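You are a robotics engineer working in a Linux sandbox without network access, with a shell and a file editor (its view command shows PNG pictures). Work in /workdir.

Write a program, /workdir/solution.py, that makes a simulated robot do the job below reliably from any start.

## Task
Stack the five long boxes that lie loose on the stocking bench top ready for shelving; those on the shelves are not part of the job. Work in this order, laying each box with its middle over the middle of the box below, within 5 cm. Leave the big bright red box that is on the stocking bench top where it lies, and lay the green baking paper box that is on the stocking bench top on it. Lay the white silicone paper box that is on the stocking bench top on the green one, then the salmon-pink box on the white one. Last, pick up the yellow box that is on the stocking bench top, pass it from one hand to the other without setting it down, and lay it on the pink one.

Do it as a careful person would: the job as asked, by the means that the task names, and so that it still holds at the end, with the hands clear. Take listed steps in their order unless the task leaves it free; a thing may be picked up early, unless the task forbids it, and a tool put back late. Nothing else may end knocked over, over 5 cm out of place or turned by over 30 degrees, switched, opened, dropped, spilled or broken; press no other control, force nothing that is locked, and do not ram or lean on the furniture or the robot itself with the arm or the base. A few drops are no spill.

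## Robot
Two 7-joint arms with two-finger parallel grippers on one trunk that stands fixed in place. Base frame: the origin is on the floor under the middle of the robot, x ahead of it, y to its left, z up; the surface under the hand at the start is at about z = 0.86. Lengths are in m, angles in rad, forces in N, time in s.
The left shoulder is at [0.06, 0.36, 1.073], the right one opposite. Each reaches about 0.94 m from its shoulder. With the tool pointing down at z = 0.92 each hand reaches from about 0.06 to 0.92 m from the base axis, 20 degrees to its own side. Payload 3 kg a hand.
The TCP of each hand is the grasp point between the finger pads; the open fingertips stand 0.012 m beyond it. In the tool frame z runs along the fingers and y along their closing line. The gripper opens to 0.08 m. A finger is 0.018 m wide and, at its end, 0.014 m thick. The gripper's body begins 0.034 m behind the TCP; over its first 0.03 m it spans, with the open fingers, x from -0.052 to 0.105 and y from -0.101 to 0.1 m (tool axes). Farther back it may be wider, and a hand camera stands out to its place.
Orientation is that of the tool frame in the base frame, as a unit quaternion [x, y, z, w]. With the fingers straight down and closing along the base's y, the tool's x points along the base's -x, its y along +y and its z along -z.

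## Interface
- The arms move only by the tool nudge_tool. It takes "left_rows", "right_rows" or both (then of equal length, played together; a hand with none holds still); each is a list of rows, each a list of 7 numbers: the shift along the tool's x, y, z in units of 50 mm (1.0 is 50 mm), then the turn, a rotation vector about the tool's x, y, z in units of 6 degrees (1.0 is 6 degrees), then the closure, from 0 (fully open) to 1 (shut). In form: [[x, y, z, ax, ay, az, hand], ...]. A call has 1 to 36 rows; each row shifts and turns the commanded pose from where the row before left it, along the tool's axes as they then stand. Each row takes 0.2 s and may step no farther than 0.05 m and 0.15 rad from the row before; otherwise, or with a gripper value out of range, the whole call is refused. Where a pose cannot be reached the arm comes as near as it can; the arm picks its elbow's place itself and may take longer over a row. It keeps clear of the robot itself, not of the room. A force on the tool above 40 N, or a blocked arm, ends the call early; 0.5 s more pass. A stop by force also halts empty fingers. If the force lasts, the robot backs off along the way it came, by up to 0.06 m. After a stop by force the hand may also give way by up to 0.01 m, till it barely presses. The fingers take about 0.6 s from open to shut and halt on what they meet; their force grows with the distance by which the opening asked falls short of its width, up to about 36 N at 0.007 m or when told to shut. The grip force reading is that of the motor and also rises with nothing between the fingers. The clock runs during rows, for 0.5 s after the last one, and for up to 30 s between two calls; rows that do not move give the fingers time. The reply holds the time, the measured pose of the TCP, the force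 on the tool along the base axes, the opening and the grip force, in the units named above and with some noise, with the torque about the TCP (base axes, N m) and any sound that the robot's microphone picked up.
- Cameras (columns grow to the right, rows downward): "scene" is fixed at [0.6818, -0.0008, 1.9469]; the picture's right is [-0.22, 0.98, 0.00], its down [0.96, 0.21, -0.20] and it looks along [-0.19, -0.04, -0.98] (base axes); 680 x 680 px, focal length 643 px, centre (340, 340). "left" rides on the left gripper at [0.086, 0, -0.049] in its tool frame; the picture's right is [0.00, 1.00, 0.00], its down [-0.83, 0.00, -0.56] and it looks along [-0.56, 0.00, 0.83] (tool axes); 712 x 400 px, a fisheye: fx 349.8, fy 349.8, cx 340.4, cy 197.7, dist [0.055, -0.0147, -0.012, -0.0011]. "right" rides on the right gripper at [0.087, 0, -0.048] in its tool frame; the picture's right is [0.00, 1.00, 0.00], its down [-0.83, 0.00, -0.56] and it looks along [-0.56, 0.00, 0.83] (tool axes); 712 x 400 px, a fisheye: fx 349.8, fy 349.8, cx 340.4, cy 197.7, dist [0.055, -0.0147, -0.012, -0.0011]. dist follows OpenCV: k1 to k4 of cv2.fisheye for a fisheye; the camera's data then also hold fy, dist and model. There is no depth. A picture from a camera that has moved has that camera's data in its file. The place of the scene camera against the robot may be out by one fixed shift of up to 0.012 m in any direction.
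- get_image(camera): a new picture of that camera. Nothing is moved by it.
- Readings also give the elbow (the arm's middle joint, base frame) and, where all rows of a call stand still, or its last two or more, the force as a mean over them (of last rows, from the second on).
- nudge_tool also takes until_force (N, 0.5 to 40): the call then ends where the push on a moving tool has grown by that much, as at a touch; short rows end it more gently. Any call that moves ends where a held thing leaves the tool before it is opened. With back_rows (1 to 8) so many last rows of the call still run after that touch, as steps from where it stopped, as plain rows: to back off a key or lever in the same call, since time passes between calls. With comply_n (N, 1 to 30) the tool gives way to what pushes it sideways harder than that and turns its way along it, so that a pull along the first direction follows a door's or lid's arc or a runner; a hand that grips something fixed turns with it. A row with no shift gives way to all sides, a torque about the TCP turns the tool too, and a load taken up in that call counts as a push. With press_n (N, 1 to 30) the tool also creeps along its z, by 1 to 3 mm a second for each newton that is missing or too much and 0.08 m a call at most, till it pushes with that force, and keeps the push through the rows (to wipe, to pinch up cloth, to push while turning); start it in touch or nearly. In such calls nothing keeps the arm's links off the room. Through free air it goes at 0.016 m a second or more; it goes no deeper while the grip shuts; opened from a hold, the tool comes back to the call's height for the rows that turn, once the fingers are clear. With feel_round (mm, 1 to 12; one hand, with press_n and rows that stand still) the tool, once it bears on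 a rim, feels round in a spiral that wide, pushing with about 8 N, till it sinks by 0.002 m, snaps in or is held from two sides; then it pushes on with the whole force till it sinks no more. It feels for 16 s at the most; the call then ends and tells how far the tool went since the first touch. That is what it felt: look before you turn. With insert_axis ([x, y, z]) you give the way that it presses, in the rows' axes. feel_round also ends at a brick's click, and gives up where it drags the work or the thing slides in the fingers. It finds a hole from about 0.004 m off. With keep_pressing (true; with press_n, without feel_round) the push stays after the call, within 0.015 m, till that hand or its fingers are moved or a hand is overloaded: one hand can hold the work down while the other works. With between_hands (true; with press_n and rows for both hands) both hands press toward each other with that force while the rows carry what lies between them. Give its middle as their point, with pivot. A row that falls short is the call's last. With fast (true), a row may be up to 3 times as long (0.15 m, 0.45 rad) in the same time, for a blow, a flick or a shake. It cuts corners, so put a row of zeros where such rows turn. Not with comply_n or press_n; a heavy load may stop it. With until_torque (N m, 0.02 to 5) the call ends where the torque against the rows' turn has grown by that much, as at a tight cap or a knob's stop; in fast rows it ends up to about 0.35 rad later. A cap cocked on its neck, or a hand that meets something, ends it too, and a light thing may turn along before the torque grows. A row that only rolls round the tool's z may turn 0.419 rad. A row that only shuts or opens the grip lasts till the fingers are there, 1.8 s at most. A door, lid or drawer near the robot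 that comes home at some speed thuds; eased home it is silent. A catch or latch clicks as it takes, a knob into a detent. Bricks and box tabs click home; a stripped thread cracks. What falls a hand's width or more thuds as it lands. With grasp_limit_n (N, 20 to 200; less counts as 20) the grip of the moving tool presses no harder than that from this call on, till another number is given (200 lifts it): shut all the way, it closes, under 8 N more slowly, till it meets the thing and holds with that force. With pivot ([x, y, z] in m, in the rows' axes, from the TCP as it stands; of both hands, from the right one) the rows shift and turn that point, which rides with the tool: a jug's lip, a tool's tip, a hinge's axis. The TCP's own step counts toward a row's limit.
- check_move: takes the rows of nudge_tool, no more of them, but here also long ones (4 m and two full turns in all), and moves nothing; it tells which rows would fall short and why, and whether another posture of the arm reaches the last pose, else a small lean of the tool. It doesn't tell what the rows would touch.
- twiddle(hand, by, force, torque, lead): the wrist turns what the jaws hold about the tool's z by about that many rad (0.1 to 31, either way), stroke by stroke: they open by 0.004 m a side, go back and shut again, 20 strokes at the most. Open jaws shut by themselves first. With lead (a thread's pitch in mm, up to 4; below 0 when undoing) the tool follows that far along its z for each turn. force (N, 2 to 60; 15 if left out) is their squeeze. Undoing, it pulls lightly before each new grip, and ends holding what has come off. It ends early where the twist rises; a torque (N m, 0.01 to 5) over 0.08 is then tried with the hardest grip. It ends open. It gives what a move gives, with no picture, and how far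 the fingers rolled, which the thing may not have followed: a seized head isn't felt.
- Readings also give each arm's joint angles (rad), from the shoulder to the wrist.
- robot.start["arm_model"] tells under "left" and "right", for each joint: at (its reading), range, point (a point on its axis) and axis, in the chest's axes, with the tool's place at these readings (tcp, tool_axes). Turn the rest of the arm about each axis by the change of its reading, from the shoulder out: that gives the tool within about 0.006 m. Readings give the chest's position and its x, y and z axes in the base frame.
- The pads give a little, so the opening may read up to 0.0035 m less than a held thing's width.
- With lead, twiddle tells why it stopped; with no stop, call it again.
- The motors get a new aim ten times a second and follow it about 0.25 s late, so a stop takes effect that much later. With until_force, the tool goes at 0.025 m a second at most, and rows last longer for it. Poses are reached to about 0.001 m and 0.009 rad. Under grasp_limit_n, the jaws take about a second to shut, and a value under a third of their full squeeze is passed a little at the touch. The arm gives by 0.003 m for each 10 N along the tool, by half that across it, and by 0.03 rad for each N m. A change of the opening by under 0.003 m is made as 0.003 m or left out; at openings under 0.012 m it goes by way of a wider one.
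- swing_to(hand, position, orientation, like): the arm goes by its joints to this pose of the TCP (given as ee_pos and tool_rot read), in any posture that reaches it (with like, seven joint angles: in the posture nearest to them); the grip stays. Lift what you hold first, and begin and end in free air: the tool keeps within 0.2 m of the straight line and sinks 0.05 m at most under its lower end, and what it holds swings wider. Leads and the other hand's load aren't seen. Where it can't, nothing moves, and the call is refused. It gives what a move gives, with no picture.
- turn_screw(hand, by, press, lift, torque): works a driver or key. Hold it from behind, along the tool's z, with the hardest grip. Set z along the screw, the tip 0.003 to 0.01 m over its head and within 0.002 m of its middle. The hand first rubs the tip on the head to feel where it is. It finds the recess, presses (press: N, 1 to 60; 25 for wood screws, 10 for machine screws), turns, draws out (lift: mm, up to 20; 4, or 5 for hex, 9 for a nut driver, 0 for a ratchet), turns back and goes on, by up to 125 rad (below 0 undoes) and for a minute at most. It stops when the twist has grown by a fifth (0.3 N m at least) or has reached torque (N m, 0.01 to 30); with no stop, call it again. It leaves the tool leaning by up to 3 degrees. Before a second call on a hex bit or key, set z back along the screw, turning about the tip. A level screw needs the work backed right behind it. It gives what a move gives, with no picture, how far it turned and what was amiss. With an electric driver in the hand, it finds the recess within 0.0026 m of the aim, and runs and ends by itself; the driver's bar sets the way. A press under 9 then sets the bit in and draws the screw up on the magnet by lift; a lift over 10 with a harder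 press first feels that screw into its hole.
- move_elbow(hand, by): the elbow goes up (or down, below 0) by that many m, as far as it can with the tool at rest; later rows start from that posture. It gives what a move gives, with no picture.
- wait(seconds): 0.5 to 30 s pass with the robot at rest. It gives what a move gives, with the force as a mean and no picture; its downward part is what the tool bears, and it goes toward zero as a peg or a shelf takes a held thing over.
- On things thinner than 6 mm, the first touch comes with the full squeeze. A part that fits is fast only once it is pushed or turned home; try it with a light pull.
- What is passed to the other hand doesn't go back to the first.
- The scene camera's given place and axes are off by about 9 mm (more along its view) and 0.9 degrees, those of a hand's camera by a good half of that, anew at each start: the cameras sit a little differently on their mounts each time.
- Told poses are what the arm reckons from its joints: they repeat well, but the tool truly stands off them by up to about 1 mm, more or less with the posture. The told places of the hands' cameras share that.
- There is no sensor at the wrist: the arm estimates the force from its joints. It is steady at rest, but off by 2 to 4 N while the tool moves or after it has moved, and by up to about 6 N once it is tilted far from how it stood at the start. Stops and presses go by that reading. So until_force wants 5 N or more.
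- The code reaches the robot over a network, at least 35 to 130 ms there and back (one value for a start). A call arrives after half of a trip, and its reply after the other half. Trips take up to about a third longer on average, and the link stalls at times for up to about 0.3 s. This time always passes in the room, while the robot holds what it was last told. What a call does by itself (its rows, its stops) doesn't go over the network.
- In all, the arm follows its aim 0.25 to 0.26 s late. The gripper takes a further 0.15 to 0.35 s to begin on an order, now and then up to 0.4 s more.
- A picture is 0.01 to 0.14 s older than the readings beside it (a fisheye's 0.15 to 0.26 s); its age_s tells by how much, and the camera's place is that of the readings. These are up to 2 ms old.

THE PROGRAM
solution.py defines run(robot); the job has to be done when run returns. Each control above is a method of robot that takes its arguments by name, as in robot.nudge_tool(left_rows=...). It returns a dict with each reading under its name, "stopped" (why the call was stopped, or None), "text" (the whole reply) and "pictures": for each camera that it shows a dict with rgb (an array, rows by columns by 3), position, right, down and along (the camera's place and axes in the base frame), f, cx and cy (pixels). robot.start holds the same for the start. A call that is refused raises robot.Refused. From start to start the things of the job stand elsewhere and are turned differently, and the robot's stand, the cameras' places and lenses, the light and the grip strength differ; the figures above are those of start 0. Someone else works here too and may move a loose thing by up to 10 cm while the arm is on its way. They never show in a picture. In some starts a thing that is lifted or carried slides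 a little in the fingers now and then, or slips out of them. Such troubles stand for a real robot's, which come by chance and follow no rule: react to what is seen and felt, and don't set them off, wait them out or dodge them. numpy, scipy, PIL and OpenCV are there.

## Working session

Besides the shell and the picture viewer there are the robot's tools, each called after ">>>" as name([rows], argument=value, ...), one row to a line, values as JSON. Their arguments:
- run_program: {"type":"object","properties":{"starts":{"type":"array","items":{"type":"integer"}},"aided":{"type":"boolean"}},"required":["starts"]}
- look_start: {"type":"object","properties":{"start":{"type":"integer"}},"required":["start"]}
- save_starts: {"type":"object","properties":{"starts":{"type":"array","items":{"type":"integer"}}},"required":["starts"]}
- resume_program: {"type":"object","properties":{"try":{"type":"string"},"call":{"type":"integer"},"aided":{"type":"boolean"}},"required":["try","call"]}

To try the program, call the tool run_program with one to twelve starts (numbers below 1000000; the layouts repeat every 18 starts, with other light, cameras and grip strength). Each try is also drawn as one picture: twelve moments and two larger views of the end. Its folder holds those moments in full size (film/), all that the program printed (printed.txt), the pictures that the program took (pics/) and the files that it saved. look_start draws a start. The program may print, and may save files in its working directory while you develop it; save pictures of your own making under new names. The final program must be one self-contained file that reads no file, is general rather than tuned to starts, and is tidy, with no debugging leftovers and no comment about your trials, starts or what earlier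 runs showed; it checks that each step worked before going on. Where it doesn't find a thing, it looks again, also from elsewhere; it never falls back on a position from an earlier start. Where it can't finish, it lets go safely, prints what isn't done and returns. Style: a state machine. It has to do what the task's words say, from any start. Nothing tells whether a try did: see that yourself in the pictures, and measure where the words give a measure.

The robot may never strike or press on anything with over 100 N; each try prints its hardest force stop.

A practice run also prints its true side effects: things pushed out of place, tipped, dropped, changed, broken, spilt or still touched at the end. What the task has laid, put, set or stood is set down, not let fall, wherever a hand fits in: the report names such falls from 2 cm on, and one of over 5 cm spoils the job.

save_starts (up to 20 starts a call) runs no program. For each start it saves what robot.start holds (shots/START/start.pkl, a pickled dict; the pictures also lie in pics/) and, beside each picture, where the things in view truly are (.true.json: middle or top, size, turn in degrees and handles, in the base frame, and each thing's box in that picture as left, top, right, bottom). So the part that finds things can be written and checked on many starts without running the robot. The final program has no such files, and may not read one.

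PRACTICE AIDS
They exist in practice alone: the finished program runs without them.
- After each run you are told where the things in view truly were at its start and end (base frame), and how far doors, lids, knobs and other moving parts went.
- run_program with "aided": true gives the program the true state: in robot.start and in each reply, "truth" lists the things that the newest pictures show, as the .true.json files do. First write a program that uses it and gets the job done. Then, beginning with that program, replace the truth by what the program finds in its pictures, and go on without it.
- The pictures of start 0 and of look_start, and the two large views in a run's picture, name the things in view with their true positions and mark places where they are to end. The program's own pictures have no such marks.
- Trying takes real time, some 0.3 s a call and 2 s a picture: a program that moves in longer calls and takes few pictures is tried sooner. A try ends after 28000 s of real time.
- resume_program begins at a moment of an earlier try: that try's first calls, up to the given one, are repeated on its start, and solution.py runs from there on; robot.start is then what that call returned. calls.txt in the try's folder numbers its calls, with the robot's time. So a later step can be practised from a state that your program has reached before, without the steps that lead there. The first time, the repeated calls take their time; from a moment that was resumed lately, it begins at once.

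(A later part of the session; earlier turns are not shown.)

```bash
cd /workdir && cat src/a_head.py src/c_body.py
```

```text
"""Stack five long boxes on the stocking bench with a two-armed robot.

The boxes are found by fitting their known shapes to the pictures. A state machine moves one
box at a time, checks each step, and plans the next one from what it sees. A box that has fallen
is found again, turned the right way up if it has rolled over, and taken anew.
"""
from contextlib import suppress
from dataclasses import dataclass, replace
from enum import Enum, auto
from itertools import product

import cv2
import numpy as np
from scipy.spatial.transform import Rotation

BENCH_Z = 0.86
ORDER = ("red", "green", "white", "pink", "yellow")
SIZES = {  # length, and side of the square end
    "red": (0.370, 0.062),
    "green": (0.360, 0.058),
    "white": (0.345, 0.050),
    "pink": (0.320, 0.055),
    "yellow": (0.315, 0.050),
}
HANDS = {"right": -1, "left": 1}  # the sign of y on the hand's own side
UP = np.array([0.0, 0.0, 1.0])
DEG = np.pi / 180


# ---------------------------------------------------------------- geometry

def turn(vector):
    return Rotation.from_rotvec(vector).as_matrix()


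def unit(vector):
    return vector / np.linalg.norm(vector)


def wrap(angle, period=2 * np.pi):
    return (angle + period / 2) % period - period / 2


def ramp(value, zero, one):
    return np.clip((value - zero) / (one - zero), 0.0, 1.0)


def grid(*ranges):
    """All combinations of the given coordinates, one to a row."""
    return np.stack(np.meshgrid(*ranges, indexing="ij"), -1).reshape(-1, len(ranges))


@dataclass(frozen=True, eq=False)
class Frame:
    """A place and three axes. `a @ b` puts b, given in a's axes, where a is given."""
    centre: np.ndarray
    axes: np.ndarray

    @property
    def yaw(self):
        return np.arctan2(self.axes[1, 0], self.axes[0, 0])

    def world(self, points):
        return self.centre + points @ self.axes.T

    def local(self, points):
        return (points - self.centre) @ self.axes

    def __matmul__(self, other):
        return replace(other, centre=self.world(other.centre), axes=self.axes @ other.axes)

    def inverse(self):
        return Frame(-self.centre @ self.axes, self.axes.T)

    def moved(self, shift):
        return replace(self, centre=self.centre + shift)

    def shifted(self, step):
        """Moved by a shift and a rotation vector, both in its own axes."""
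        return replace(self, centre=self.world(np.asarray(step[:3])), axes=self.axes @ turn(step[3:]))

    def near(self, other, distance, angle):
        return (np.linalg.norm(self.centre - other.centre) < distance
                and Rotation.from_matrix(self.axes.T @ other.axes).magnitude() < angle)


@dataclass(frozen=True, eq=False)
class Box(Frame):
    """A box's middle and its axes: along it, across it and up."""
    name: str

    @classmethod
    def flat(cls, name, xy, yaw, foot=BENCH_Z):
        return cls(np.array([xy[0], xy[1], foot + SIZES[name][1] / 2]), turn(yaw * UP), name)

    @property
    def half(self):
        length, side = SIZES[self.name]
        return np.array([length, side, side]) / 2

    @property
    def slope(self):
        return np.arccos(min(1.0, self.axes[2, 2]))

    @property
    def top(self):
        return self.centre[2] + self.half[2]

    @property
    def foot(self):
        return self.centre[2] - self.half[2]

    def reversed(self):
        return self.shifted([0, 0, 0, 0, 0, np.pi])

    def tipped(self, angle):
        """Turned towards its y axis, about its lower edge on that side."""
        edge = self.half * [0, 1, -1]
        return self.shifted([*edge, -angle, 0, 0]).shifted([*-edge, 0, 0, 0])

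    def rolled(self, quarters):
        """Where it lies after so many quarter turns that way."""
        return self.shifted([0, 2 * self.half[1] * quarters, 0, 0, 0, 0])

    def corners(self):
        return self.world(grid([-1, 1], [-1, 1], [-1, 1]) * self.half)

    def underside(self):
        return self.world(grid(np.linspace(-1, 1, 13), [-1, 0, 1], [-1]) * self.half)

    def beside(self, points):
        """How far the points lie outside the box's outline, seen from above."""
        flat = (points[..., :2] - self.centre[:2]) @ turn(self.yaw * UP)[:2, :2]
        over = np.abs(flat) - self.half[:2]
        return np.linalg.norm(np.maximum(over, 0), axis=-1) + np.minimum(over.max(-1), 0)

    def above(self, points):
        """How far the points lie over the top face."""
        along = np.clip(self.local(points)[..., 0], -self.half[0], self.half[0])
        return points[..., 2] - self.top - along * self.axes[2, 0]

    def hides(self, eye, points, margin):
        """Which of the points the box, grown by the margin, hides from the eye."""
        start = self.local(eye)
        rays = self.local(points) - start + 1e-9
        low, high = (-self.half - margin - start) / rays, (self.half + margin - start) / rays
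        enter, leave = np.minimum(low, high).max(-1), np.maximum(low, high).min(-1)
        return (enter < leave) & (enter < 1) & (leave > 0)

    def carrying(self, name):
        """Where that box belongs on this one."""
        return Box.flat(name, self.centre, self.yaw, self.top)

    def bears(self, other):
        """Whether the other box rests on this one, in any way."""
        return other.centre[2] > self.centre[2] + 0.012 and self.beside(other.underside()).min() < -0.005

    def bears_squarely(self, other):
        along, across, _ = self.local(other.centre)
        return (abs(other.foot - self.top) < 0.012 and other.slope < 4 * DEG and abs(along) < 0.03
                and abs(across) < 0.014 and abs(wrap(other.yaw - self.yaw, np.pi)) < 10 * DEG)


class Setback(Exception):
    """A step did not work out."""


# ---------------------------------------------------------------- the robot's body

FULL_OPENING = 0.08
GRIP_LIMIT = 20    # N; the cartons give way under a harder grip
LIGHT_SQUEEZE = 0.002  # an opening this much under a carton's width holds it lightly
UPPER_ARM, FOREARM = 0.326, 0.393
FOREARM_CRANK = 12 * DEG  # between the forearm's axis and the line from the elbow to the wrist
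WRIST_OFFSET = 0.088  # from the wrist to the tool's z axis
HAND_LENGTH = 0.207  # from there to the TCP
SWING_HEIGHT = 1.27  # of the TCP, from which the hand can swing round over the stack
HAND_CAMERA = np.array([0.086, 0.0, -0.049])
DOWN = np.diag([1.0, -1.0, -1.0])


def other_hand(hand):
    return "left" if hand == "right" else "right"


def shoulder(hand):
    return np.array([0.06, HANDS[hand] * 0.36, 1.073])


def upright_tool(position, yaw):
    return Frame(np.array(position, float), turn(yaw * UP) @ DOWN)


def parking(hand):
    """Out of the scene camera's way, with the hand's camera looking across the bench."""
    return upright_tool([0.37, HANDS[hand] * 0.58, 1.2], HANDS[hand] * 90 * DEG)


def reach_left(hand, tool):
    """How much farther the arm could stretch."""
    x, y, z = tool.local(shoulder(hand))
    return UPPER_ARM + FOREARM - np.hypot(np.hypot(x, y) - WRIST_OFFSET, z + HAND_LENGTH)


def within_reach(hand, tool, spare=0.008):
    """The pose, drawn level towards the shoulder as far as need be."""
    for _ in range(3):
        inward = unit((shoulder(hand) - tool.centre) * [1, 1, 0])
        tool = tool.moved(inward * max(0.0, spare - reach_left(hand, tool)))
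    return tool


def wrist_place(hand, tool):
    return tool.world(WRIST_OFFSET * unit(tool.local(shoulder(hand)) * [1, 1, 0]) - [0, 0, HAND_LENGTH])


def wrist_bend(hand, tool):
    """How far the hand is bent down from the forearm. Below zero, the wrist may turn inside out."""
    reach = wrist_place(hand, tool) - shoulder(hand)
    span, pointing = np.linalg.norm(reach), tool.axes[:, 2]
    inner = np.arccos(min(1.0, (FOREARM ** 2 + span ** 2 - UPPER_ARM ** 2) / (2 * FOREARM * span)))
    forearm = np.arcsin(reach[2] / span) - inner - FOREARM_CRANK
    return forearm - np.arctan2(pointing[2], pointing @ unit(reach * [1, 1, 0]))


def wrist_twist(hand, tool):
    """The tool's yaw at which the last joint is in the middle of its range, and the turn from it."""
    x, y, _ = tool.centre - shoulder(hand)
    middle = np.arctan2(y, x) + HANDS[hand] * 135 * DEG
    return middle, wrap(tool.yaw - middle)


def hand_points(hand, tool, opening):
    """Points on the undersides of the fingers, the gripper, its camera, the wrist and the forearm."""
    fingers = [[x, side * (opening / 2 + thickness), z] for x, side, (thickness, z) in
               product((-0.01, 0.01), (-1, 1), ((0, 0.012), (0.014, 0.012), (0.02, -0.012), (0.027, -0.03)))]
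    body = grid([-0.03, 0.03], np.linspace(-0.102, 0.102, 9), [-0.034])
    fittings = [[x, y, z] for (x, z), y in product(((-0.052, -0.047), (0.07, -0.04), (0.105, -0.04)), (-0.016, 0.016))]
    wrist = wrist_place(hand, tool)
    back = unit((shoulder(hand) - wrist) * [1, 1, 0])
    rise = np.clip(0.06 + 2.5 * reach_left(hand, tool), 0.06, 0.45)
    along, aside = np.hsplit(grid(np.arange(-0.05, 0.27, 0.05), [-0.08, -0.04, 0, 0.04, 0.08, 0.12]), 2)
    arm = wrist + along * back + aside * HANDS[hand] * np.cross(UP, back) + (rise * np.maximum(along, 0) - 0.075) * UP
    return np.vstack([tool.world(np.vstack([fingers, body, fittings])), arm])


def flank_points(tool):
    """Points on the sides of the gripper and the wrist, which stand out as the tool leans."""
    heights = (0.102, -0.1), (0.07, -0.2), (0.07, -0.27)
    return tool.world(np.array([[x, side * y, z] for x, side, (y, z) in product((-0.04, 0.04), (-1, 1), heights)]))


def clearance(points, boxes):
    """The least distance by which the points pass beside or over the boxes."""
    return min((np.maximum(box.beside(points), box.above(points)).min() for box in boxes), default=1.0)


def joint_frames(model, readings, hand):
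    """A point on each joint's axis, and the axis, in the base frame."""
    axes, origin = np.array(readings["chest axes"]).T, np.array(readings["chest position"])
    frames = []
    for angle, rest, point, axis in zip(readings[f"{hand}_joint angles"], model["at"], model["point"], model["axis"]):
        frames.append((origin + axes @ point, axes @ axis))
        axes = axes @ turn((angle - rest) * np.array(axis))
        origin = frames[-1][0] - axes @ point
    return frames


def pose_numbers(hand, tool):
    """Place, yaw and lean. The yaw is unwrapped so that no straight blend passes the joint's stop."""
    yaw = sum(wrist_twist(hand, tool))
    lean = Rotation.from_matrix(upright_tool(tool.centre, yaw).axes.T @ tool.axes).as_rotvec()
    return np.r_[tool.centre, yaw, lean]


def numbers_pose(numbers):
    return upright_tool(numbers[:3], numbers[3]).shifted([0, 0, 0, *numbers[4:]])


class Arms:
    """The robot's controls, by poses instead of rows."""

    def __init__(self, robot):
        self.robot = robot
        self.readings = robot.start
        self.models = robot.start["arm_model"]
        self.cameras = {name: Camera(name) for name in ("scene", *HANDS)}
        self.aims = {hand: self.tool(hand) for hand in HANDS}
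        self.closure = dict.fromkeys(HANDS, 0.0)

    def tool(self, hand):
        return Frame(np.array(self.readings[f"{hand}_ee_pos"]),
                     Rotation.from_quat(self.readings[f"{hand}_tool_rot"]).as_matrix())

    def opening(self, hand):
        return self.readings[f"{hand}_gripper_width"]

    def holds(self, hand, name):
        return (self.readings[f"{hand}_grasp_force"] > 6
                and abs(self.opening(hand) - SIZES[name][1] + 0.001) < 0.007)

    def look(self, camera):
        return self.view(camera, self.robot.get_image(camera=camera))

    def view(self, camera, reply):
        return View(self.cameras[camera], reply["pictures"][camera], self._balls(camera))

    def _balls(self, camera):
        """Balls (x, y, z, radius) that cover the parts of the robot that the camera may see."""
        balls = []

        def limb(start, end, radius):
            count = int(np.linalg.norm(end - start) / (0.6 * radius)) + 2
            balls.extend([*centre, radius] for centre in np.linspace(start, end, count))

        for hand, side in HANDS.items():
            tool, finger = self.tool(hand), self.opening(hand) / 2 + 0.008
            parts = [([0, y * finger, 0.003], [0, y * (finger + 0.01), -0.035], 0.016) for y in (-1, 1)]
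            if hand != camera:
                parts += [([0, -0.08, -0.065], [0, 0.08, -0.065], 0.045),
                          ([-0.035, 0, -0.05], [0.095, 0, -0.055], 0.028),
                          ([0, 0, -0.11], [0, 0, -0.26], 0.062),
                          ([0, 0, -0.13], [0, side * 0.06, -0.13], 0.05)]
                frames = joint_frames(self.models[hand], self.readings, hand)
                elbow, (wrist, hinge) = frames[3][0], frames[5]
                bulge = -side * 0.075 * hinge
                limb(shoulder(hand), elbow, 0.10)
                limb(elbow, (elbow + wrist) / 2, 0.09)
                limb((elbow + wrist + bulge) / 2, wrist + bulge, 0.075)
                limb(wrist + bulge, wrist, 0.07)
                limb(wrist, tool.world(np.array([0, 0, -HAND_LENGTH])), 0.07)
            for start, end, radius in parts:
                limb(*tool.world(np.array([start, end])), radius)
        return np.array(balls)

    def _command(self, control, **arguments):
        try:
            self.readings = control(**arguments)
        except self.robot.Refused as refusal:
            raise Setback(f"a move was refused: {refusal}") from refusal
        return self.readings["stopped"]

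    def _nudge(self, hand, rows, **options):
        return self._command(self.robot.nudge_tool, **{f"{hand}_rows": rows}, grasp_limit_n=GRIP_LIMIT, **options)

    def _still_row(self, hand):
        return [0.0] * 6 + [self.closure[hand]]

    def set_opening(self, hand, opening):
        self.closure[hand] = 1 - opening / FULL_OPENING
        for _ in range(3):
            self._nudge(hand, [self._still_row(hand)] * 2)
            if abs(self.opening(hand) - opening) < 0.004 or (not opening and self.readings[f"{hand}_grasp_force"] > 10):
                break

    def shift_grip(self, giver, taker):
        """Tighten one hand on what the other holds, and ease that one: two full grips crush a carton."""
        light = self.opening(giver) - LIGHT_SQUEEZE
        for hand, opening in ((taker, light), (giver, light), (taker, 0.0)):
            self.set_opening(hand, opening)

    def follow(self, hand, poses, step=0.045, **options):
        """Move through the poses, starting and ending gently. Returns why it stopped, or None."""
        pose = self.aims[hand]
        numbers = np.array([pose_numbers(hand, each) for each in (pose, *poses)])
        legs = np.diff(numbers, axis=0)
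        turning = np.abs(legs[:, 3]) + np.linalg.norm(legs[:, 4:], axis=1)
        spans = np.maximum(np.linalg.norm(legs[:, :3], axis=1) / step, turning / (3 * step)) + 1e-6
        marks = np.r_[0, np.cumsum(spans)]
        count = int(marks[-1]) + 3
        paces = np.minimum(np.minimum(np.arange(1, count + 1), np.arange(count, 0, -1)), 3)
        rows = []
        for mark in np.cumsum(paces) / paces.sum() * marks[-1]:
            after = numbers_pose(np.array([np.interp(mark, marks, column) for column in numbers.T]))
            change = pose.inverse() @ after
            rotation = Rotation.from_matrix(change.axes).as_rotvec()
            rows.append([*map(float, np.r_[change.centre / 0.05, rotation / (6 * DEG)]), self.closure[hand]])
            pose = after
        rows.append(self._still_row(hand))
        for first in range(0, len(rows), 36):
            stopped = self._nudge(hand, rows[first:first + 36], **options)
            if stopped:
                break
        on_aim = not stopped and self.tool(hand).near(pose, 0.004, 2 * DEG)
        self.aims[hand] = pose if on_aim else self.tool(hand)
        return stopped

    def move(self, hand, poses, step=0.045):
        """Move through the poses in free air."""
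        stopped = self.follow(hand, poses, step)
        if not stopped and not self.tool(hand).near(poses[-1], 0.005, 2 * DEG):
            stopped = self.follow(hand, poses[-1:], step)
        if stopped or not self.tool(hand).near(poses[-1], 0.012, 4 * DEG):
            raise Setback(f"the {hand} hand did not get there: {stopped or 'it fell short'}")

    def is_inside_out(self, hand):
        """Whether the wrist is bent backwards up to its stop. Rows do not bring it back from there."""
        return self.readings[f"{hand}_joint angles"][5] < self.models[hand]["range"][5][0] + 0.1

    def unfold(self, hand):
        """Raise the arm as a whole into free air, and swing it by its joints to its parking place."""
        pivot, home = shoulder(hand), parking(hand)
        tool = self.tool(hand).moved(-pivot)
        low, high = np.arcsin(np.array([tool.centre[2], SWING_HEIGHT - pivot[2]]) / np.linalg.norm(tool.centre))
        axis = unit(np.cross(tool.centre, UP))
        rises = np.linspace(0, max(0, high - low), 8)
        self.move(hand, [Frame(pivot, turn(rise * axis)) @ tool for rise in rises], 0.03)
        stopped = self._command(self.robot.swing_to, hand=hand, position=home.centre.tolist(),
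                                orientation=Rotation.from_matrix(home.axes).as_quat().tolist(),
                                like=list(self.robot.start[f"{hand}_joint angles"]))
        self.aims[hand] = self.tool(hand)
        if stopped:
            raise Setback(f"the {hand} arm did not swing home: {stopped}")

    def ease_to(self, hand, pose):
        """Move slowly to the pose, stopping at a touch. Returns whether the hand got there."""
        for step in (0.005, 0.002):
            if not self.follow(hand, [pose], step, until_force=9):
                break
        return self.tool(hand).near(pose, 0.005, 3 * DEG)

    def touch_down(self, hand, pose, leeway=0.02):
        """Sink till the hand or its load bears on something. Returns whether that was near the pose."""
        for _ in range(3):
            touched = self.follow(hand, [pose.moved(-0.022 * UP)], 0.003, until_force=6)
            height = self.tool(hand).centre[2] - pose.centre[2]
            if not touched or height < 0.005:
                break
        return bool(touched) and height < leeway
```

```bash
cd /workdir && cat src/d_plan.py
```

```text
# ---------------------------------------------------------------- planning

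PASS_TILT = 14 * DEG    # both wrists lean outward, so that the fingers can be close together
PASS_DEPTH = 0.018
GIVER_OFFSET = 0.047    # from the middle of the box; much more, and it tips in the fingers
TAKER_OFFSET = 0.041
PASS_FOOT = BENCH_Z + 0.07
CARRY_FOOT = BENCH_Z + 0.045
CLUTTER_TOP = BENCH_Z + 0.10
LAY_HEIGHT = 0.04       # of a box over its goal, as it comes in from the side
SIGHT_HEIGHT = 0.15     # of the TCP over its place on a box, for a look at that box
ROLL_LEAN = 34 * DEG    # of a box on its edge; any more, and the gripper's body meets the bench
AWKWARD = 4.5           # the cost from which a grip is better avoided


@dataclass(frozen=True)
class Grip:
    """How a hand takes a box from above, with its fingers on the long sides."""
    way: int            # whether the hand's camera lies along the box's axis (1) or against it (-1)
    offset: float       # of the fingers from the box's middle, towards the camera
    depth: float        # of the TCP under the box's top
    opening: float      # of the fingers before they shut
    tilt: float = 0.0   # of the wrist towards the camera
    lean: float = 0.0   # of the wrist across the box; the pads then hold by their edges, so only near the middle

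    def tool(self, box):
        axes = turn([self.lean, 0, 0]) @ np.diag([self.way, -self.way, -1]) @ turn([0, -self.tilt, 0])
        return box @ Frame(np.array([self.way * self.offset, 0, box.half[2] - self.depth]), axes)

    def shut(self):
        return replace(self, lean=0.0)

    @property
    def cost(self):
        return (30 * abs(self.offset) + 100 * (0.023 - self.depth) + 60 * (FULL_OPENING - self.opening)
                + 5 * abs(self.tilt) + 14 * abs(self.lean))


@dataclass(frozen=True)
class Press:
    """How a hand sets its fingertips on a box's top, one behind the other, to draw it over the bench."""
    way: int            # on which side of the box the hand's camera lies
    offset: float       # of the fingers from the box's middle
    tilt: float         # of the wrist towards the camera
    opening: float = FULL_OPENING

    def tool(self, box):
        axes = turn(self.way * 90 * DEG * UP) @ DOWN @ turn([0, -self.tilt, 0])
        fingertip = np.array([0.009, 0, 0.012])
        return box @ Frame(np.array([self.offset, 0, box.half[2]]) - axes @ fingertip, axes)

    @property
    def cost(self):
        return 20 * abs(self.offset) + 2 * self.tilt


def grips(name, giving=False):
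    """The ways to take a box, the most secure first."""
    openings = (FULL_OPENING, SIZES[name][1] + 0.012)
    if giving:
        ways = product((1, -1), [GIVER_OFFSET], [PASS_DEPTH], openings, [PASS_TILT])
    else:
        offsets, depths = (0, -0.02, 0.02, -0.03, 0.03, -0.038, 0.038), (0.023, 0.019, 0.015)
        ways = [*product((1, -1), offsets, depths, openings),
                *product((1, -1), offsets, [0.018], openings, (-8 * DEG, 8 * DEG)),
                *product((1, -1), offsets[:3], depths, openings, [0], np.array([-5, 5, -11, 11]) * DEG)]
    return sorted((Grip(*way) for way in ways), key=lambda grip: grip.cost)


def taker_grip(giver_grip):
    return Grip(-giver_grip.way, TAKER_OFFSET, PASS_DEPTH, FULL_OPENING, PASS_TILT)


@dataclass
class Errand:
    """One box to be taken somewhere."""
    name: str
    hand: str
    grip: object  # a Grip, or a Press
    goal: Box
    cost: float
    stacking: bool = False
    rolling: bool = False
    meeting: Box = None  # where it is passed to the other hand, if it is


def cheapest(errands):
    return min((errand for errand in errands if errand.cost < np.inf), key=lambda errand: errand.cost, default=None)


def stack_of(boxes):
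    """The boxes that lie as they should, from the bottom up."""
    stack = [boxes["red"]]
    for name in ORDER[1:]:
        if name not in boxes or not stack[-1].bears_squarely(boxes[name]):
            break
        stack.append(boxes[name])
    return stack


def stages(boxes, name):
    """How the other boxes lie now, and after each one is stacked, till it is this box's turn."""
    future, stack = dict(boxes), stack_of(boxes)
    layouts = [apart_from(future, name)]
    for index in range(len(stack), ORDER.index(name)):
        future[ORDER[index]] = future[ORDER[index - 1]].carrying(ORDER[index])
        layouts.append(apart_from(future, name))
    return layouts


def without(boxes, *names):
    return {name: box for name, box in boxes.items() if name not in names}


def apart_from(boxes, *names):
    return list(without(boxes, *names).values())


def overhead(hand, tool, boxes, back=0.0):
    """An upright pose well above the tool's and clear of the boxes, for a look from close by."""
    pose = upright_tool(tool.centre + SIGHT_HEIGHT * UP, tool.yaw).shifted([back, 0, 0, 0, 0, 0])
    while clearance(hand_points(hand, within_reach(hand, pose), FULL_OPENING), boxes) < 0.025:
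        pose = pose.moved(0.02 * UP)
    return within_reach(hand, pose)


def roll_stroke(tool, box):
    """The way of the loosened fingers, as they push a box that stands on its edge over and leave it."""
    return [tool.moved(ahead * box.axes[:, 1] + rise * UP) for ahead, rise in ((0.024, 0.007), (0.05, 0.03))]


def swept_parts(hand, tool, held):
    """Points of the hand, and of the box in it if there is one.

    The long end of a box that is held off its middle may droop, unless the hand's camera is
    tilted down onto the short end.
    """
    parts = [hand_points(hand, tool, FULL_OPENING)]
    if held:
        points = held.underside()
        may_tip = abs(held.centre[0]) > 0.025 and abs(held.axes[2, 0]) < 0.2
        droop = 0.12 * may_tip * np.maximum(0.0, points[:, :1] * np.sign(held.centre[0]))
        parts.append(tool.world(points) - droop * UP)
    return parts


class Planner:
    """Chooses the next errand, and the ways that the hands go."""

    def __init__(self):
        self.bench = None  # its map, once that is drawn
        self.failed = []   # poses of the tool that did not work out
        self.taker = None  # the hand to which the last box has been passed

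    def hands_for(self, box):
        """A box that has been passed stays with its taker."""
        return [self.taker] if self.taker and box.name == ORDER[-1] else list(HANDS)

    def pose_cost(self, hand, tool, opening, obstacles, gap_needed=0.005):
        spare = min(reach_left(hand, tool), reach_left(hand, tool.moved(0.03 * UP)))
        if spare < 0.008 or abs(wrist_twist(hand, tool)[1]) > 140 * DEG:
            return np.inf
        points = hand_points(hand, tool, opening)
        gap = min(clearance(points, obstacles), self.bench.off_carton(points) + 0.003) - gap_needed
        if gap < 0:
            return np.inf
        low = points[points[:, 2] < CLUTTER_TOP]
        return (2 * ramp(gap, 0.012, 0) + ramp(spare, 0.035, 0.008) + 0.15 * self.bench.cluttered(low).sum()
                + 0.3 * abs(wrap(tool.yaw - HANDS[hand] * 90 * DEG)) + 12 * max(0.0, 8 * DEG - wrist_bend(hand, tool))
                + 2 * sum(tool.near(failed, 0.012, 4 * DEG) for failed in self.failed))

    def grip_cost(self, hand, grip, box, obstacles):
        return grip.cost + self.pose_cost(hand, grip.tool(box), grip.opening, obstacles)

    def take_cost(self, box, obstacles, hands=None, limit=np.inf):
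        """The cost of the best grip on the box; infinite if there is none under the limit."""
        best = limit
        for grip, hand in product(grips(box.name), hands or self.hands_for(box)):
            if grip.cost >= best:
                break
            best = min(best, self.grip_cost(hand, grip, box, obstacles))
        return best if best < limit and not any(box.bears(other) for other in obstacles) else np.inf

    def best_end(self, hand, grip, start, goal, obstacles):
        """Which way round the hand lays the box at the goal, and at what cost."""
        yaw = pose_numbers(hand, grip.tool(start))[3]
        options = []
        for end in (goal, goal.reversed()):
            tool = grip.shut().tool(end)
            swing = abs(pose_numbers(hand, tool)[3] - yaw)
            options.append((self.pose_cost(hand, tool, grip.opening, obstacles) + 0.4 * swing, end))
        return min(options, key=lambda option: option[0])

    def carry(self, box, goal, obstacles, hands):
        """The best errand that takes the box to the goal in one hand, or None."""
        best, best_cost = None, np.inf
        for hand in hands:
            if min(reach_left(hand, upright_tool(end.centre, 0)) for end in (box, goal)) < -0.08:
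                continue
            for grip in grips(box.name):
                if grip.cost >= best_cost:
                    break
                cost = self.grip_cost(hand, grip, box, obstacles)
                if cost < best_cost:
                    end_cost, end = self.best_end(hand, grip, box, goal, obstacles)
                    if cost + end_cost < best_cost:
                        best_cost = cost + end_cost
                        best = Errand(box.name, hand, grip, end, best_cost)
        return best

    def meeting_place(self, box, goal, obstacles):
        """A place low over the bare bench where both hands can hold the box, lying along y."""
        grip = Grip(1, GIVER_OFFSET, PASS_DEPTH, FULL_OPENING, PASS_TILT)
        options = []
        for xy in grid(np.arange(0.38, 0.68, 0.03), np.arange(-0.2, 0.36, 0.04)):
            place = Box.flat(box.name, xy, 90 * DEG, PASS_FOOT)
            cost = (np.linalg.norm(xy - box.centre[:2]) + np.linalg.norm(xy - goal.centre[:2]) + abs(xy[1])
                    + 2 * ramp(self.bench.inland(place.centre), 0.12, 0.02)
                    + ramp(self.bench.room(place.underside()).min(), 0.03, 0)
                    + 2 * ramp(min(other.beside(place.underside()).min() for other in obstacles), 0.10, 0))
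            options.append((cost, place))
        for _, place in sorted(options, key=lambda option: option[0]):
            right = taker_grip(grip).tool(place)
            tools = (("left", grip.tool(place)), ("right", right), ("right", right.moved([0, -0.08, 0.1])))
            if clearance(place.underside(), obstacles) > 0.03 and all(
                    self.pose_cost(hand, tool, FULL_OPENING, obstacles, 0.025) < np.inf for hand, tool in tools):
                return place
        return None

    def hand_over(self, box, goal, obstacles):
        """The best errand that takes the box to the goal through both hands, or None."""
        place = self.meeting_place(box, goal, obstacles)
        errands = []
        for hand, grip in product(HANDS, grips(box.name, giving=True) if place else ()):
            meeting = place if grip.way == HANDS[hand] else place.reversed()
            cost = self.grip_cost(hand, grip, box, obstacles)
            swing = pose_numbers(hand, grip.tool(box))[3] - pose_numbers(hand, grip.tool(meeting))[3]
            end_cost, end = self.best_end(other_hand(hand), taker_grip(grip), meeting, goal, obstacles)
            errands.append(Errand(box.name, hand, grip, end, cost + 0.4 * abs(swing) + end_cost, meeting=meeting))
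        return cheapest(errands)

    def stacking(self, box, goal, obstacles):
        """The best errand that lays the box on the stack, or None."""
        if box.name == ORDER[-1] and not self.taker:
            errand = self.hand_over(box, goal, obstacles)
        else:
            errand = self.carry(box, goal, obstacles, self.hands_for(box))
        return errand and replace(errand, stacking=True)

    def free_spots(self, box, obstacles, stack):
        """Places on the bare bench for the box, clear of the stack at its full height; the best first."""
        tower = Box.flat("red", stack.centre, stack.yaw, BENCH_Z + 0.25)
        places = grid(np.arange(0.36, 0.88, 0.02), np.arange(-0.7, 0.5, 0.02), [BENCH_Z])
        spots = []
        for yaw in np.arange(0, 180, 15) * DEG:
            shape = Box.flat(box.name, (0, 0), yaw)
            feet = places[:, None] + shape.underside() * [1, 1, 0]
            jaws = places[:, None] + grid([-0.03, 0.03], np.linspace(-0.1, 0.1, 5), [0]) @ shape.axes.T
            room = self.bench.room(feet).min(1)
            gap = np.min([other.beside(feet).min(1) for other in obstacles], axis=0)
            head_room = tower.beside(jaws).min(1)
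            costs = (np.linalg.norm(places[:, :2] - box.centre[:2], axis=1)
                     + 0.5 * np.linalg.norm(places[:, :2] - stack.centre[:2], axis=1)
                     + 0.15 * abs(wrap(yaw - box.yaw, np.pi)) + 0.1 * abs(wrap(yaw - stack.yaw, np.pi))
                     + 0.15 * (ramp(room, 0.05, 0.015) + ramp(gap, 0.08, 0.035) + ramp(head_room, 0.05, 0.015)
                               + ramp(self.bench.inland(places), 0.12, 0.04)))
            good = (room > 0.015) & (gap > 0.035) & (head_room > 0.015)
            spots += [(cost, place, yaw) for cost, place in zip(costs[good], places[good])]
        spots.sort(key=lambda spot: spot[0])
        return (Box.flat(box.name, place, yaw) for _, place, yaw in spots)

    def set_aside(self, box, boxes, keep_clear=()):
        """An errand that lays the box where it is in no one's way and can be stacked from, or None."""
        obstacles = apart_from(boxes, box.name)
        pile = [boxes["red"]]
        for name in ORDER[1:ORDER.index(box.name) + 1]:
            pile.append(pile[-1].carrying(name))
        goal = pile.pop()
        movers = [hand for hand in self.hands_for(box) if self.take_cost(box, obstacles, [hand]) < np.inf]
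        pickers = [hand for hand in self.hands_for(box) if self.take_cost(goal, pile, [hand]) < np.inf]
        if box.name == ORDER[-1] and not self.taker:
            pickers = [other_hand(hand) for hand in pickers]
        spots = self.free_spots(box, [*obstacles, *keep_clear], boxes["red"]) if movers and pickers else ()
        for limit, spot in product((1.0, 2.5), spots):
            if (self.take_cost(spot, obstacles, movers, limit) < limit
                    and self.take_cost(spot, obstacles + pile, pickers, limit) < limit):
                errand = self.carry(box, spot, obstacles, movers)
                if errand:
                    return errand
        return None

    def can_roll(self, hand, grip, place, obstacles):
        """Whether the hand has room to roll the box from this place, without the arm folding up."""
        leaning = grip.tool(place.tipped(ROLL_LEAN))
        for tool in (*roll_stroke(leaning, place), leaning, grip.tool(place)):
            points = np.vstack([hand_points(hand, tool, FULL_OPENING), flank_points(tool)])
            if (reach_left(hand, tool) > 0.44 or self.bench.cluttered(points[points[:, 2] < CLUTTER_TOP]).any()
                    or self.bench.off_carton(points) < 0.02 or clearance(points, obstacles) < 0.01
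                    or self.pose_cost(hand, tool, FULL_OPENING, obstacles, 0.01) > 2):
                return False
        return True

    def turn_over(self, box, boxes):
        """An errand that rolls the box by a quarter turn towards its y axis, on the bare bench; or None."""
        obstacles = apart_from(boxes, box.name)
        takes = []
        for hand, way in product(self.hands_for(box), (1, -1)):
            shallow = (grip for grip in grips(box.name) if grip.way == way and grip.depth < 0.02 and not grip.tilt)
            takes.append(cheapest(Errand(box.name, hand, grip, box, self.grip_cost(hand, grip, box, obstacles))
                                  for grip in shallow))
        takes = sorted(filter(None, takes), key=lambda take: take.cost)
        for spot in self.free_spots(box, obstacles, boxes["red"]) if takes else ():
            for place in (spot.rolled(-1), spot.reversed().rolled(-1)):
                if self.bench.room(place.underside()).min() > 0.005 and clearance(place.underside(), obstacles) > 0.012:
                    for take in takes:
                        if (self.can_roll(take.hand, take.grip.shut(), place, obstacles)
                                and self.take_cost(spot, obstacles, limit=3.0) < np.inf):
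                            return replace(take, goal=place, rolling=True)
        return None

    def make_room(self, box, boxes):
        """An errand that moves a loose box aside so that this one can be turned over, or None."""
        for other in apart_from(boxes, *ORDER[:ORDER.index(box.name) + 1]):
            roll = self.turn_over(box, without(boxes, other.name))
            errand = roll and self.set_aside(other, boxes, [roll.goal.rolled(quarters) for quarters in range(4)])
            if errand and self.turn_over(box, {**boxes, other.name: errand.goal}):
                return errand
        return None

    def pull_clear(self, box, boxes):
        """An errand that draws a box which lies too close to another to where it can be taken, or None."""
        obstacles = apart_from(boxes, box.name)
        if box.foot > BENCH_Z + 0.008 or box.slope > 3 * DEG or any(box.bears(other) for other in obstacles):
            return None
        presses = [Press(*way) for way in product((1, -1), (0, -0.05, 0.05), np.array([0, 15, 21, 28, 36]) * DEG)]
        starts = [(self.grip_cost(hand, press, box, obstacles), hand, press)
                  for hand, press in product(self.hands_for(box), presses)]
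        starts = sorted((start for start in starts if start[0] < np.inf), key=lambda start: start[0])[:8]

        def gaps(place):
            return np.array([other.beside(place.underside()).min() for other in obstacles])

        errands, least_gaps = [], np.minimum(gaps(box) - 0.002, 0.01)
        least_room = min(self.bench.room(box.underside()).min() - 0.001, 0.008)
        farthest = 0.04 if self.bench.may_lie_on_paper(box) else 0.2  # a sheet under it would be dragged along
        for heading in np.arange(0, 360, 30) * DEG:
            movers = starts
            for distance in np.arange(0.02, farthest + 0.01, 0.02):
                goal = box.shifted([distance * np.cos(heading), distance * np.sin(heading), 0, 0, 0, 0])
                movers = [(cost, hand, press) for cost, hand, press in movers
                          if self.pose_cost(hand, press.tool(goal), press.opening, obstacles) < np.inf]
                if (not movers or (gaps(goal) < least_gaps).any() or self.bench.inland(goal.centre) < 0.045
                        or self.bench.room(goal.underside()).min() < least_room):
                    break
                cost, hand, press = movers[0]
                errands.append(Errand(box.name, hand, press, goal,
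                                      cost + 15 * distance + self.take_cost(goal, obstacles, limit=3.0)))
        return cheapest(errands)

    def free_up(self, box, boxes):
        """An errand after which the box is easier to take, or None."""
        if self.take_cost(box, apart_from(boxes, box.name)) < AWKWARD + 1:
            return self.set_aside(box, boxes) or self.pull_clear(box, boxes)
        return self.pull_clear(box, boxes) or self.set_aside(box, boxes)

    def next_errand(self, boxes):
        """The next box onto the stack; or first, whatever has to be moved for that. None if stuck."""
        stack = stack_of(boxes)
        box = boxes[ORDER[len(stack)]]
        obstacles = apart_from(boxes, box.name)
        loose = [other for other in obstacles if other not in stack]
        on_top = [other for other in loose if any(below.bears(other) for below in (box, *stack))]
        if on_top:
            return self.set_aside(max(on_top, key=lambda other: other.top), boxes)
        for other in loose:
            costs = [self.take_cost(other, layout) for layout in stages(boxes, other.name)]
            if costs[-1] >= max(AWKWARD, costs[0] + 1) and costs[0] <= min(costs):
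                errand = self.free_up(other, boxes)
                if errand:
                    return errand
        errand = self.take_cost(box, obstacles) > AWKWARD + 1 and self.pull_clear(box, boxes)
        errand = errand or self.stacking(box, stack[-1].carrying(box.name), obstacles) or self.free_up(box, boxes)
        if errand:
            return errand
        for other in loose + stack[1:][-1:]:
            freeing = self.free_up(box, without(boxes, other.name))
            errand = freeing and (self.set_aside(other, boxes, [freeing.goal]) or self.pull_clear(other, boxes))
            if errand:
                return errand
        return None

    def side_view(self, box, side, obstacles):
        """A hand and its pose for a clear look at the box's top and at one long side; None if there is none."""
        face = box.world(grid([-0.6, 0, 0.6], [side], [-0.5]) * box.half)
        stands = []
        for hand, swing, rise in product(HANDS, (0, -30 * DEG, 30 * DEG), (0, 0.04)):
            tool = upright_tool(box.centre + rise * UP, box.yaw + side * 90 * DEG + swing)
            pose = overhead(hand, tool, [box, *obstacles], 0.06)
            eye = pose.world(HAND_CAMERA)
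            along, aside, up = box.local(eye)
            if (abs(along) < 0.09 and 0.4 < side * aside / up < 1 and abs(wrist_twist(hand, pose)[1]) < 140 * DEG
                    and self.bench.off_carton(hand_points(hand, pose, FULL_OPENING)) > 0.015
                    and not any(other.hides(eye, face, 0.004).any() for other in obstacles)):
                stands.append((abs(swing) + 5 * up - reach_left(hand, pose), hand, pose))
        return min(stands, key=lambda stand: stand[0])[1:] if stands else None

    def risk(self, hand, tool, obstacles, held):
        """The cost of a metre's travel here: by the carton, or where a held box had better not fall."""
        parts = swept_parts(hand, tool, held)
        cost = sum(80 * ramp(self.bench.off_carton(part), 0.035, -0.035) ** 2 for part in parts)
        if held:
            gap = min((box.beside(parts[1]).min() for box in obstacles), default=1.0)
            cost += ramp(gap, 0.06, 0.0) + 10 * ramp(self.bench.inland(tool.world(held.centre)), 0.06, 0.0)
        return cost

    def route(self, hand, start, goal, obstacles, held=None):
        """Poses from start to goal: straight as seen from above, or bent where that is safer."""
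        ends = np.array([pose_numbers(hand, start), pose_numbers(hand, goal)])
        length = np.linalg.norm(ends[1, :2] - ends[0, :2]) + 0.2 * abs(ends[1, 3] - ends[0, 3])
        marks = np.linspace(0, length, int(length / 0.012) + 2)
        best, best_cost = None, np.inf
        for bend in (0.0, 0.06, -0.06, 0.12, 0.18):
            if abs(bend) >= best_cost:
                break
            numbers = np.linspace(*ends, len(marks))
            numbers[:, 0] -= np.sign(bend) * np.minimum(abs(bend), np.minimum(marks, length - marks))
            strides = np.maximum(np.linalg.norm(np.gradient(numbers[:, :2], axis=0), axis=1), marks[1])
            poses = self.lifted(hand, numbers, marks, obstacles, held)
            cost = abs(bend) + strides @ [self.risk(hand, pose, obstacles, held) for pose in poses]
            if cost < best_cost:
                best, best_cost = poses, cost
        return best + [goal]

    def lifted(self, hand, numbers, marks, obstacles, held):
        """The poses along a way, as high as it takes. A held box goes no higher than that."""
        if held is not None:
            numbers[:, 2] = BENCH_Z
        gap = 0.03 if held is not None else 0.04
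        for _ in range(2):
            needed = []
            for pose in (within_reach(hand, numbers_pose(row)) for row in numbers):
                points = np.vstack(swept_parts(hand, pose, held))
                lifts = [0.0, CARRY_FOOT - points[:, 2].min(), *(CLUTTER_TOP - points[self.bench.cluttered(points), 2])]
                for box in obstacles:
                    lifts.extend(LAY_HEIGHT - box.above(points[box.beside(points) < gap]))
                needed.append(pose.centre[2] + max(lifts))
            numbers[:, 2] = np.max(needed - 3 * np.abs(marks[:, None] - marks), axis=1)
        return [within_reach(hand, numbers_pose(row)) for row in numbers]

    def side_step(self, hand, held, start, goal, obstacles):
        """A pose beside the stack, in which the scene camera sees both the stack and the held box.

        Should the box slip out there, it had best fall where it can be taken again.
        """
        options = []
        for side in (-0.16, -0.145, -0.13, 0.13, 0.145, 0.16):
            place = goal.shifted([0, side, 0, 0, 0, 0]).moved(LAY_HEIGHT * UP)
            tool = place @ held.inverse()
            fallen = Box.flat(place.name, place.centre, place.yaw)
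            cost = (np.linalg.norm(place.centre[:2] - start.centre[:2]) - 2 * abs(side)
                    + 0.5 * (goal.local(start.centre)[1] * side < -0.008)
                    + 2 * ramp(self.bench.inland(place.centre), 0.07, 0.01)
                    + 0.3 * ramp(min(box.beside(place.underside()).min() for box in obstacles), 0.02, 0)
                    + 0.08 * min(self.take_cost(fallen, obstacles, limit=5.0), 7.0)
                    + 0.6 * self.bench.cluttered(place.underside()).any()
                    + 3 * ramp(self.bench.off_carton(np.vstack(swept_parts(hand, tool, held))), 0.05, 0.01)
                    + 5 * max(0.0, 0.02 - reach_left(hand, tool)))
            options.append((cost, within_reach(hand, tool, 0.015)))
        return min(options, key=lambda option: option[0])[1]
```

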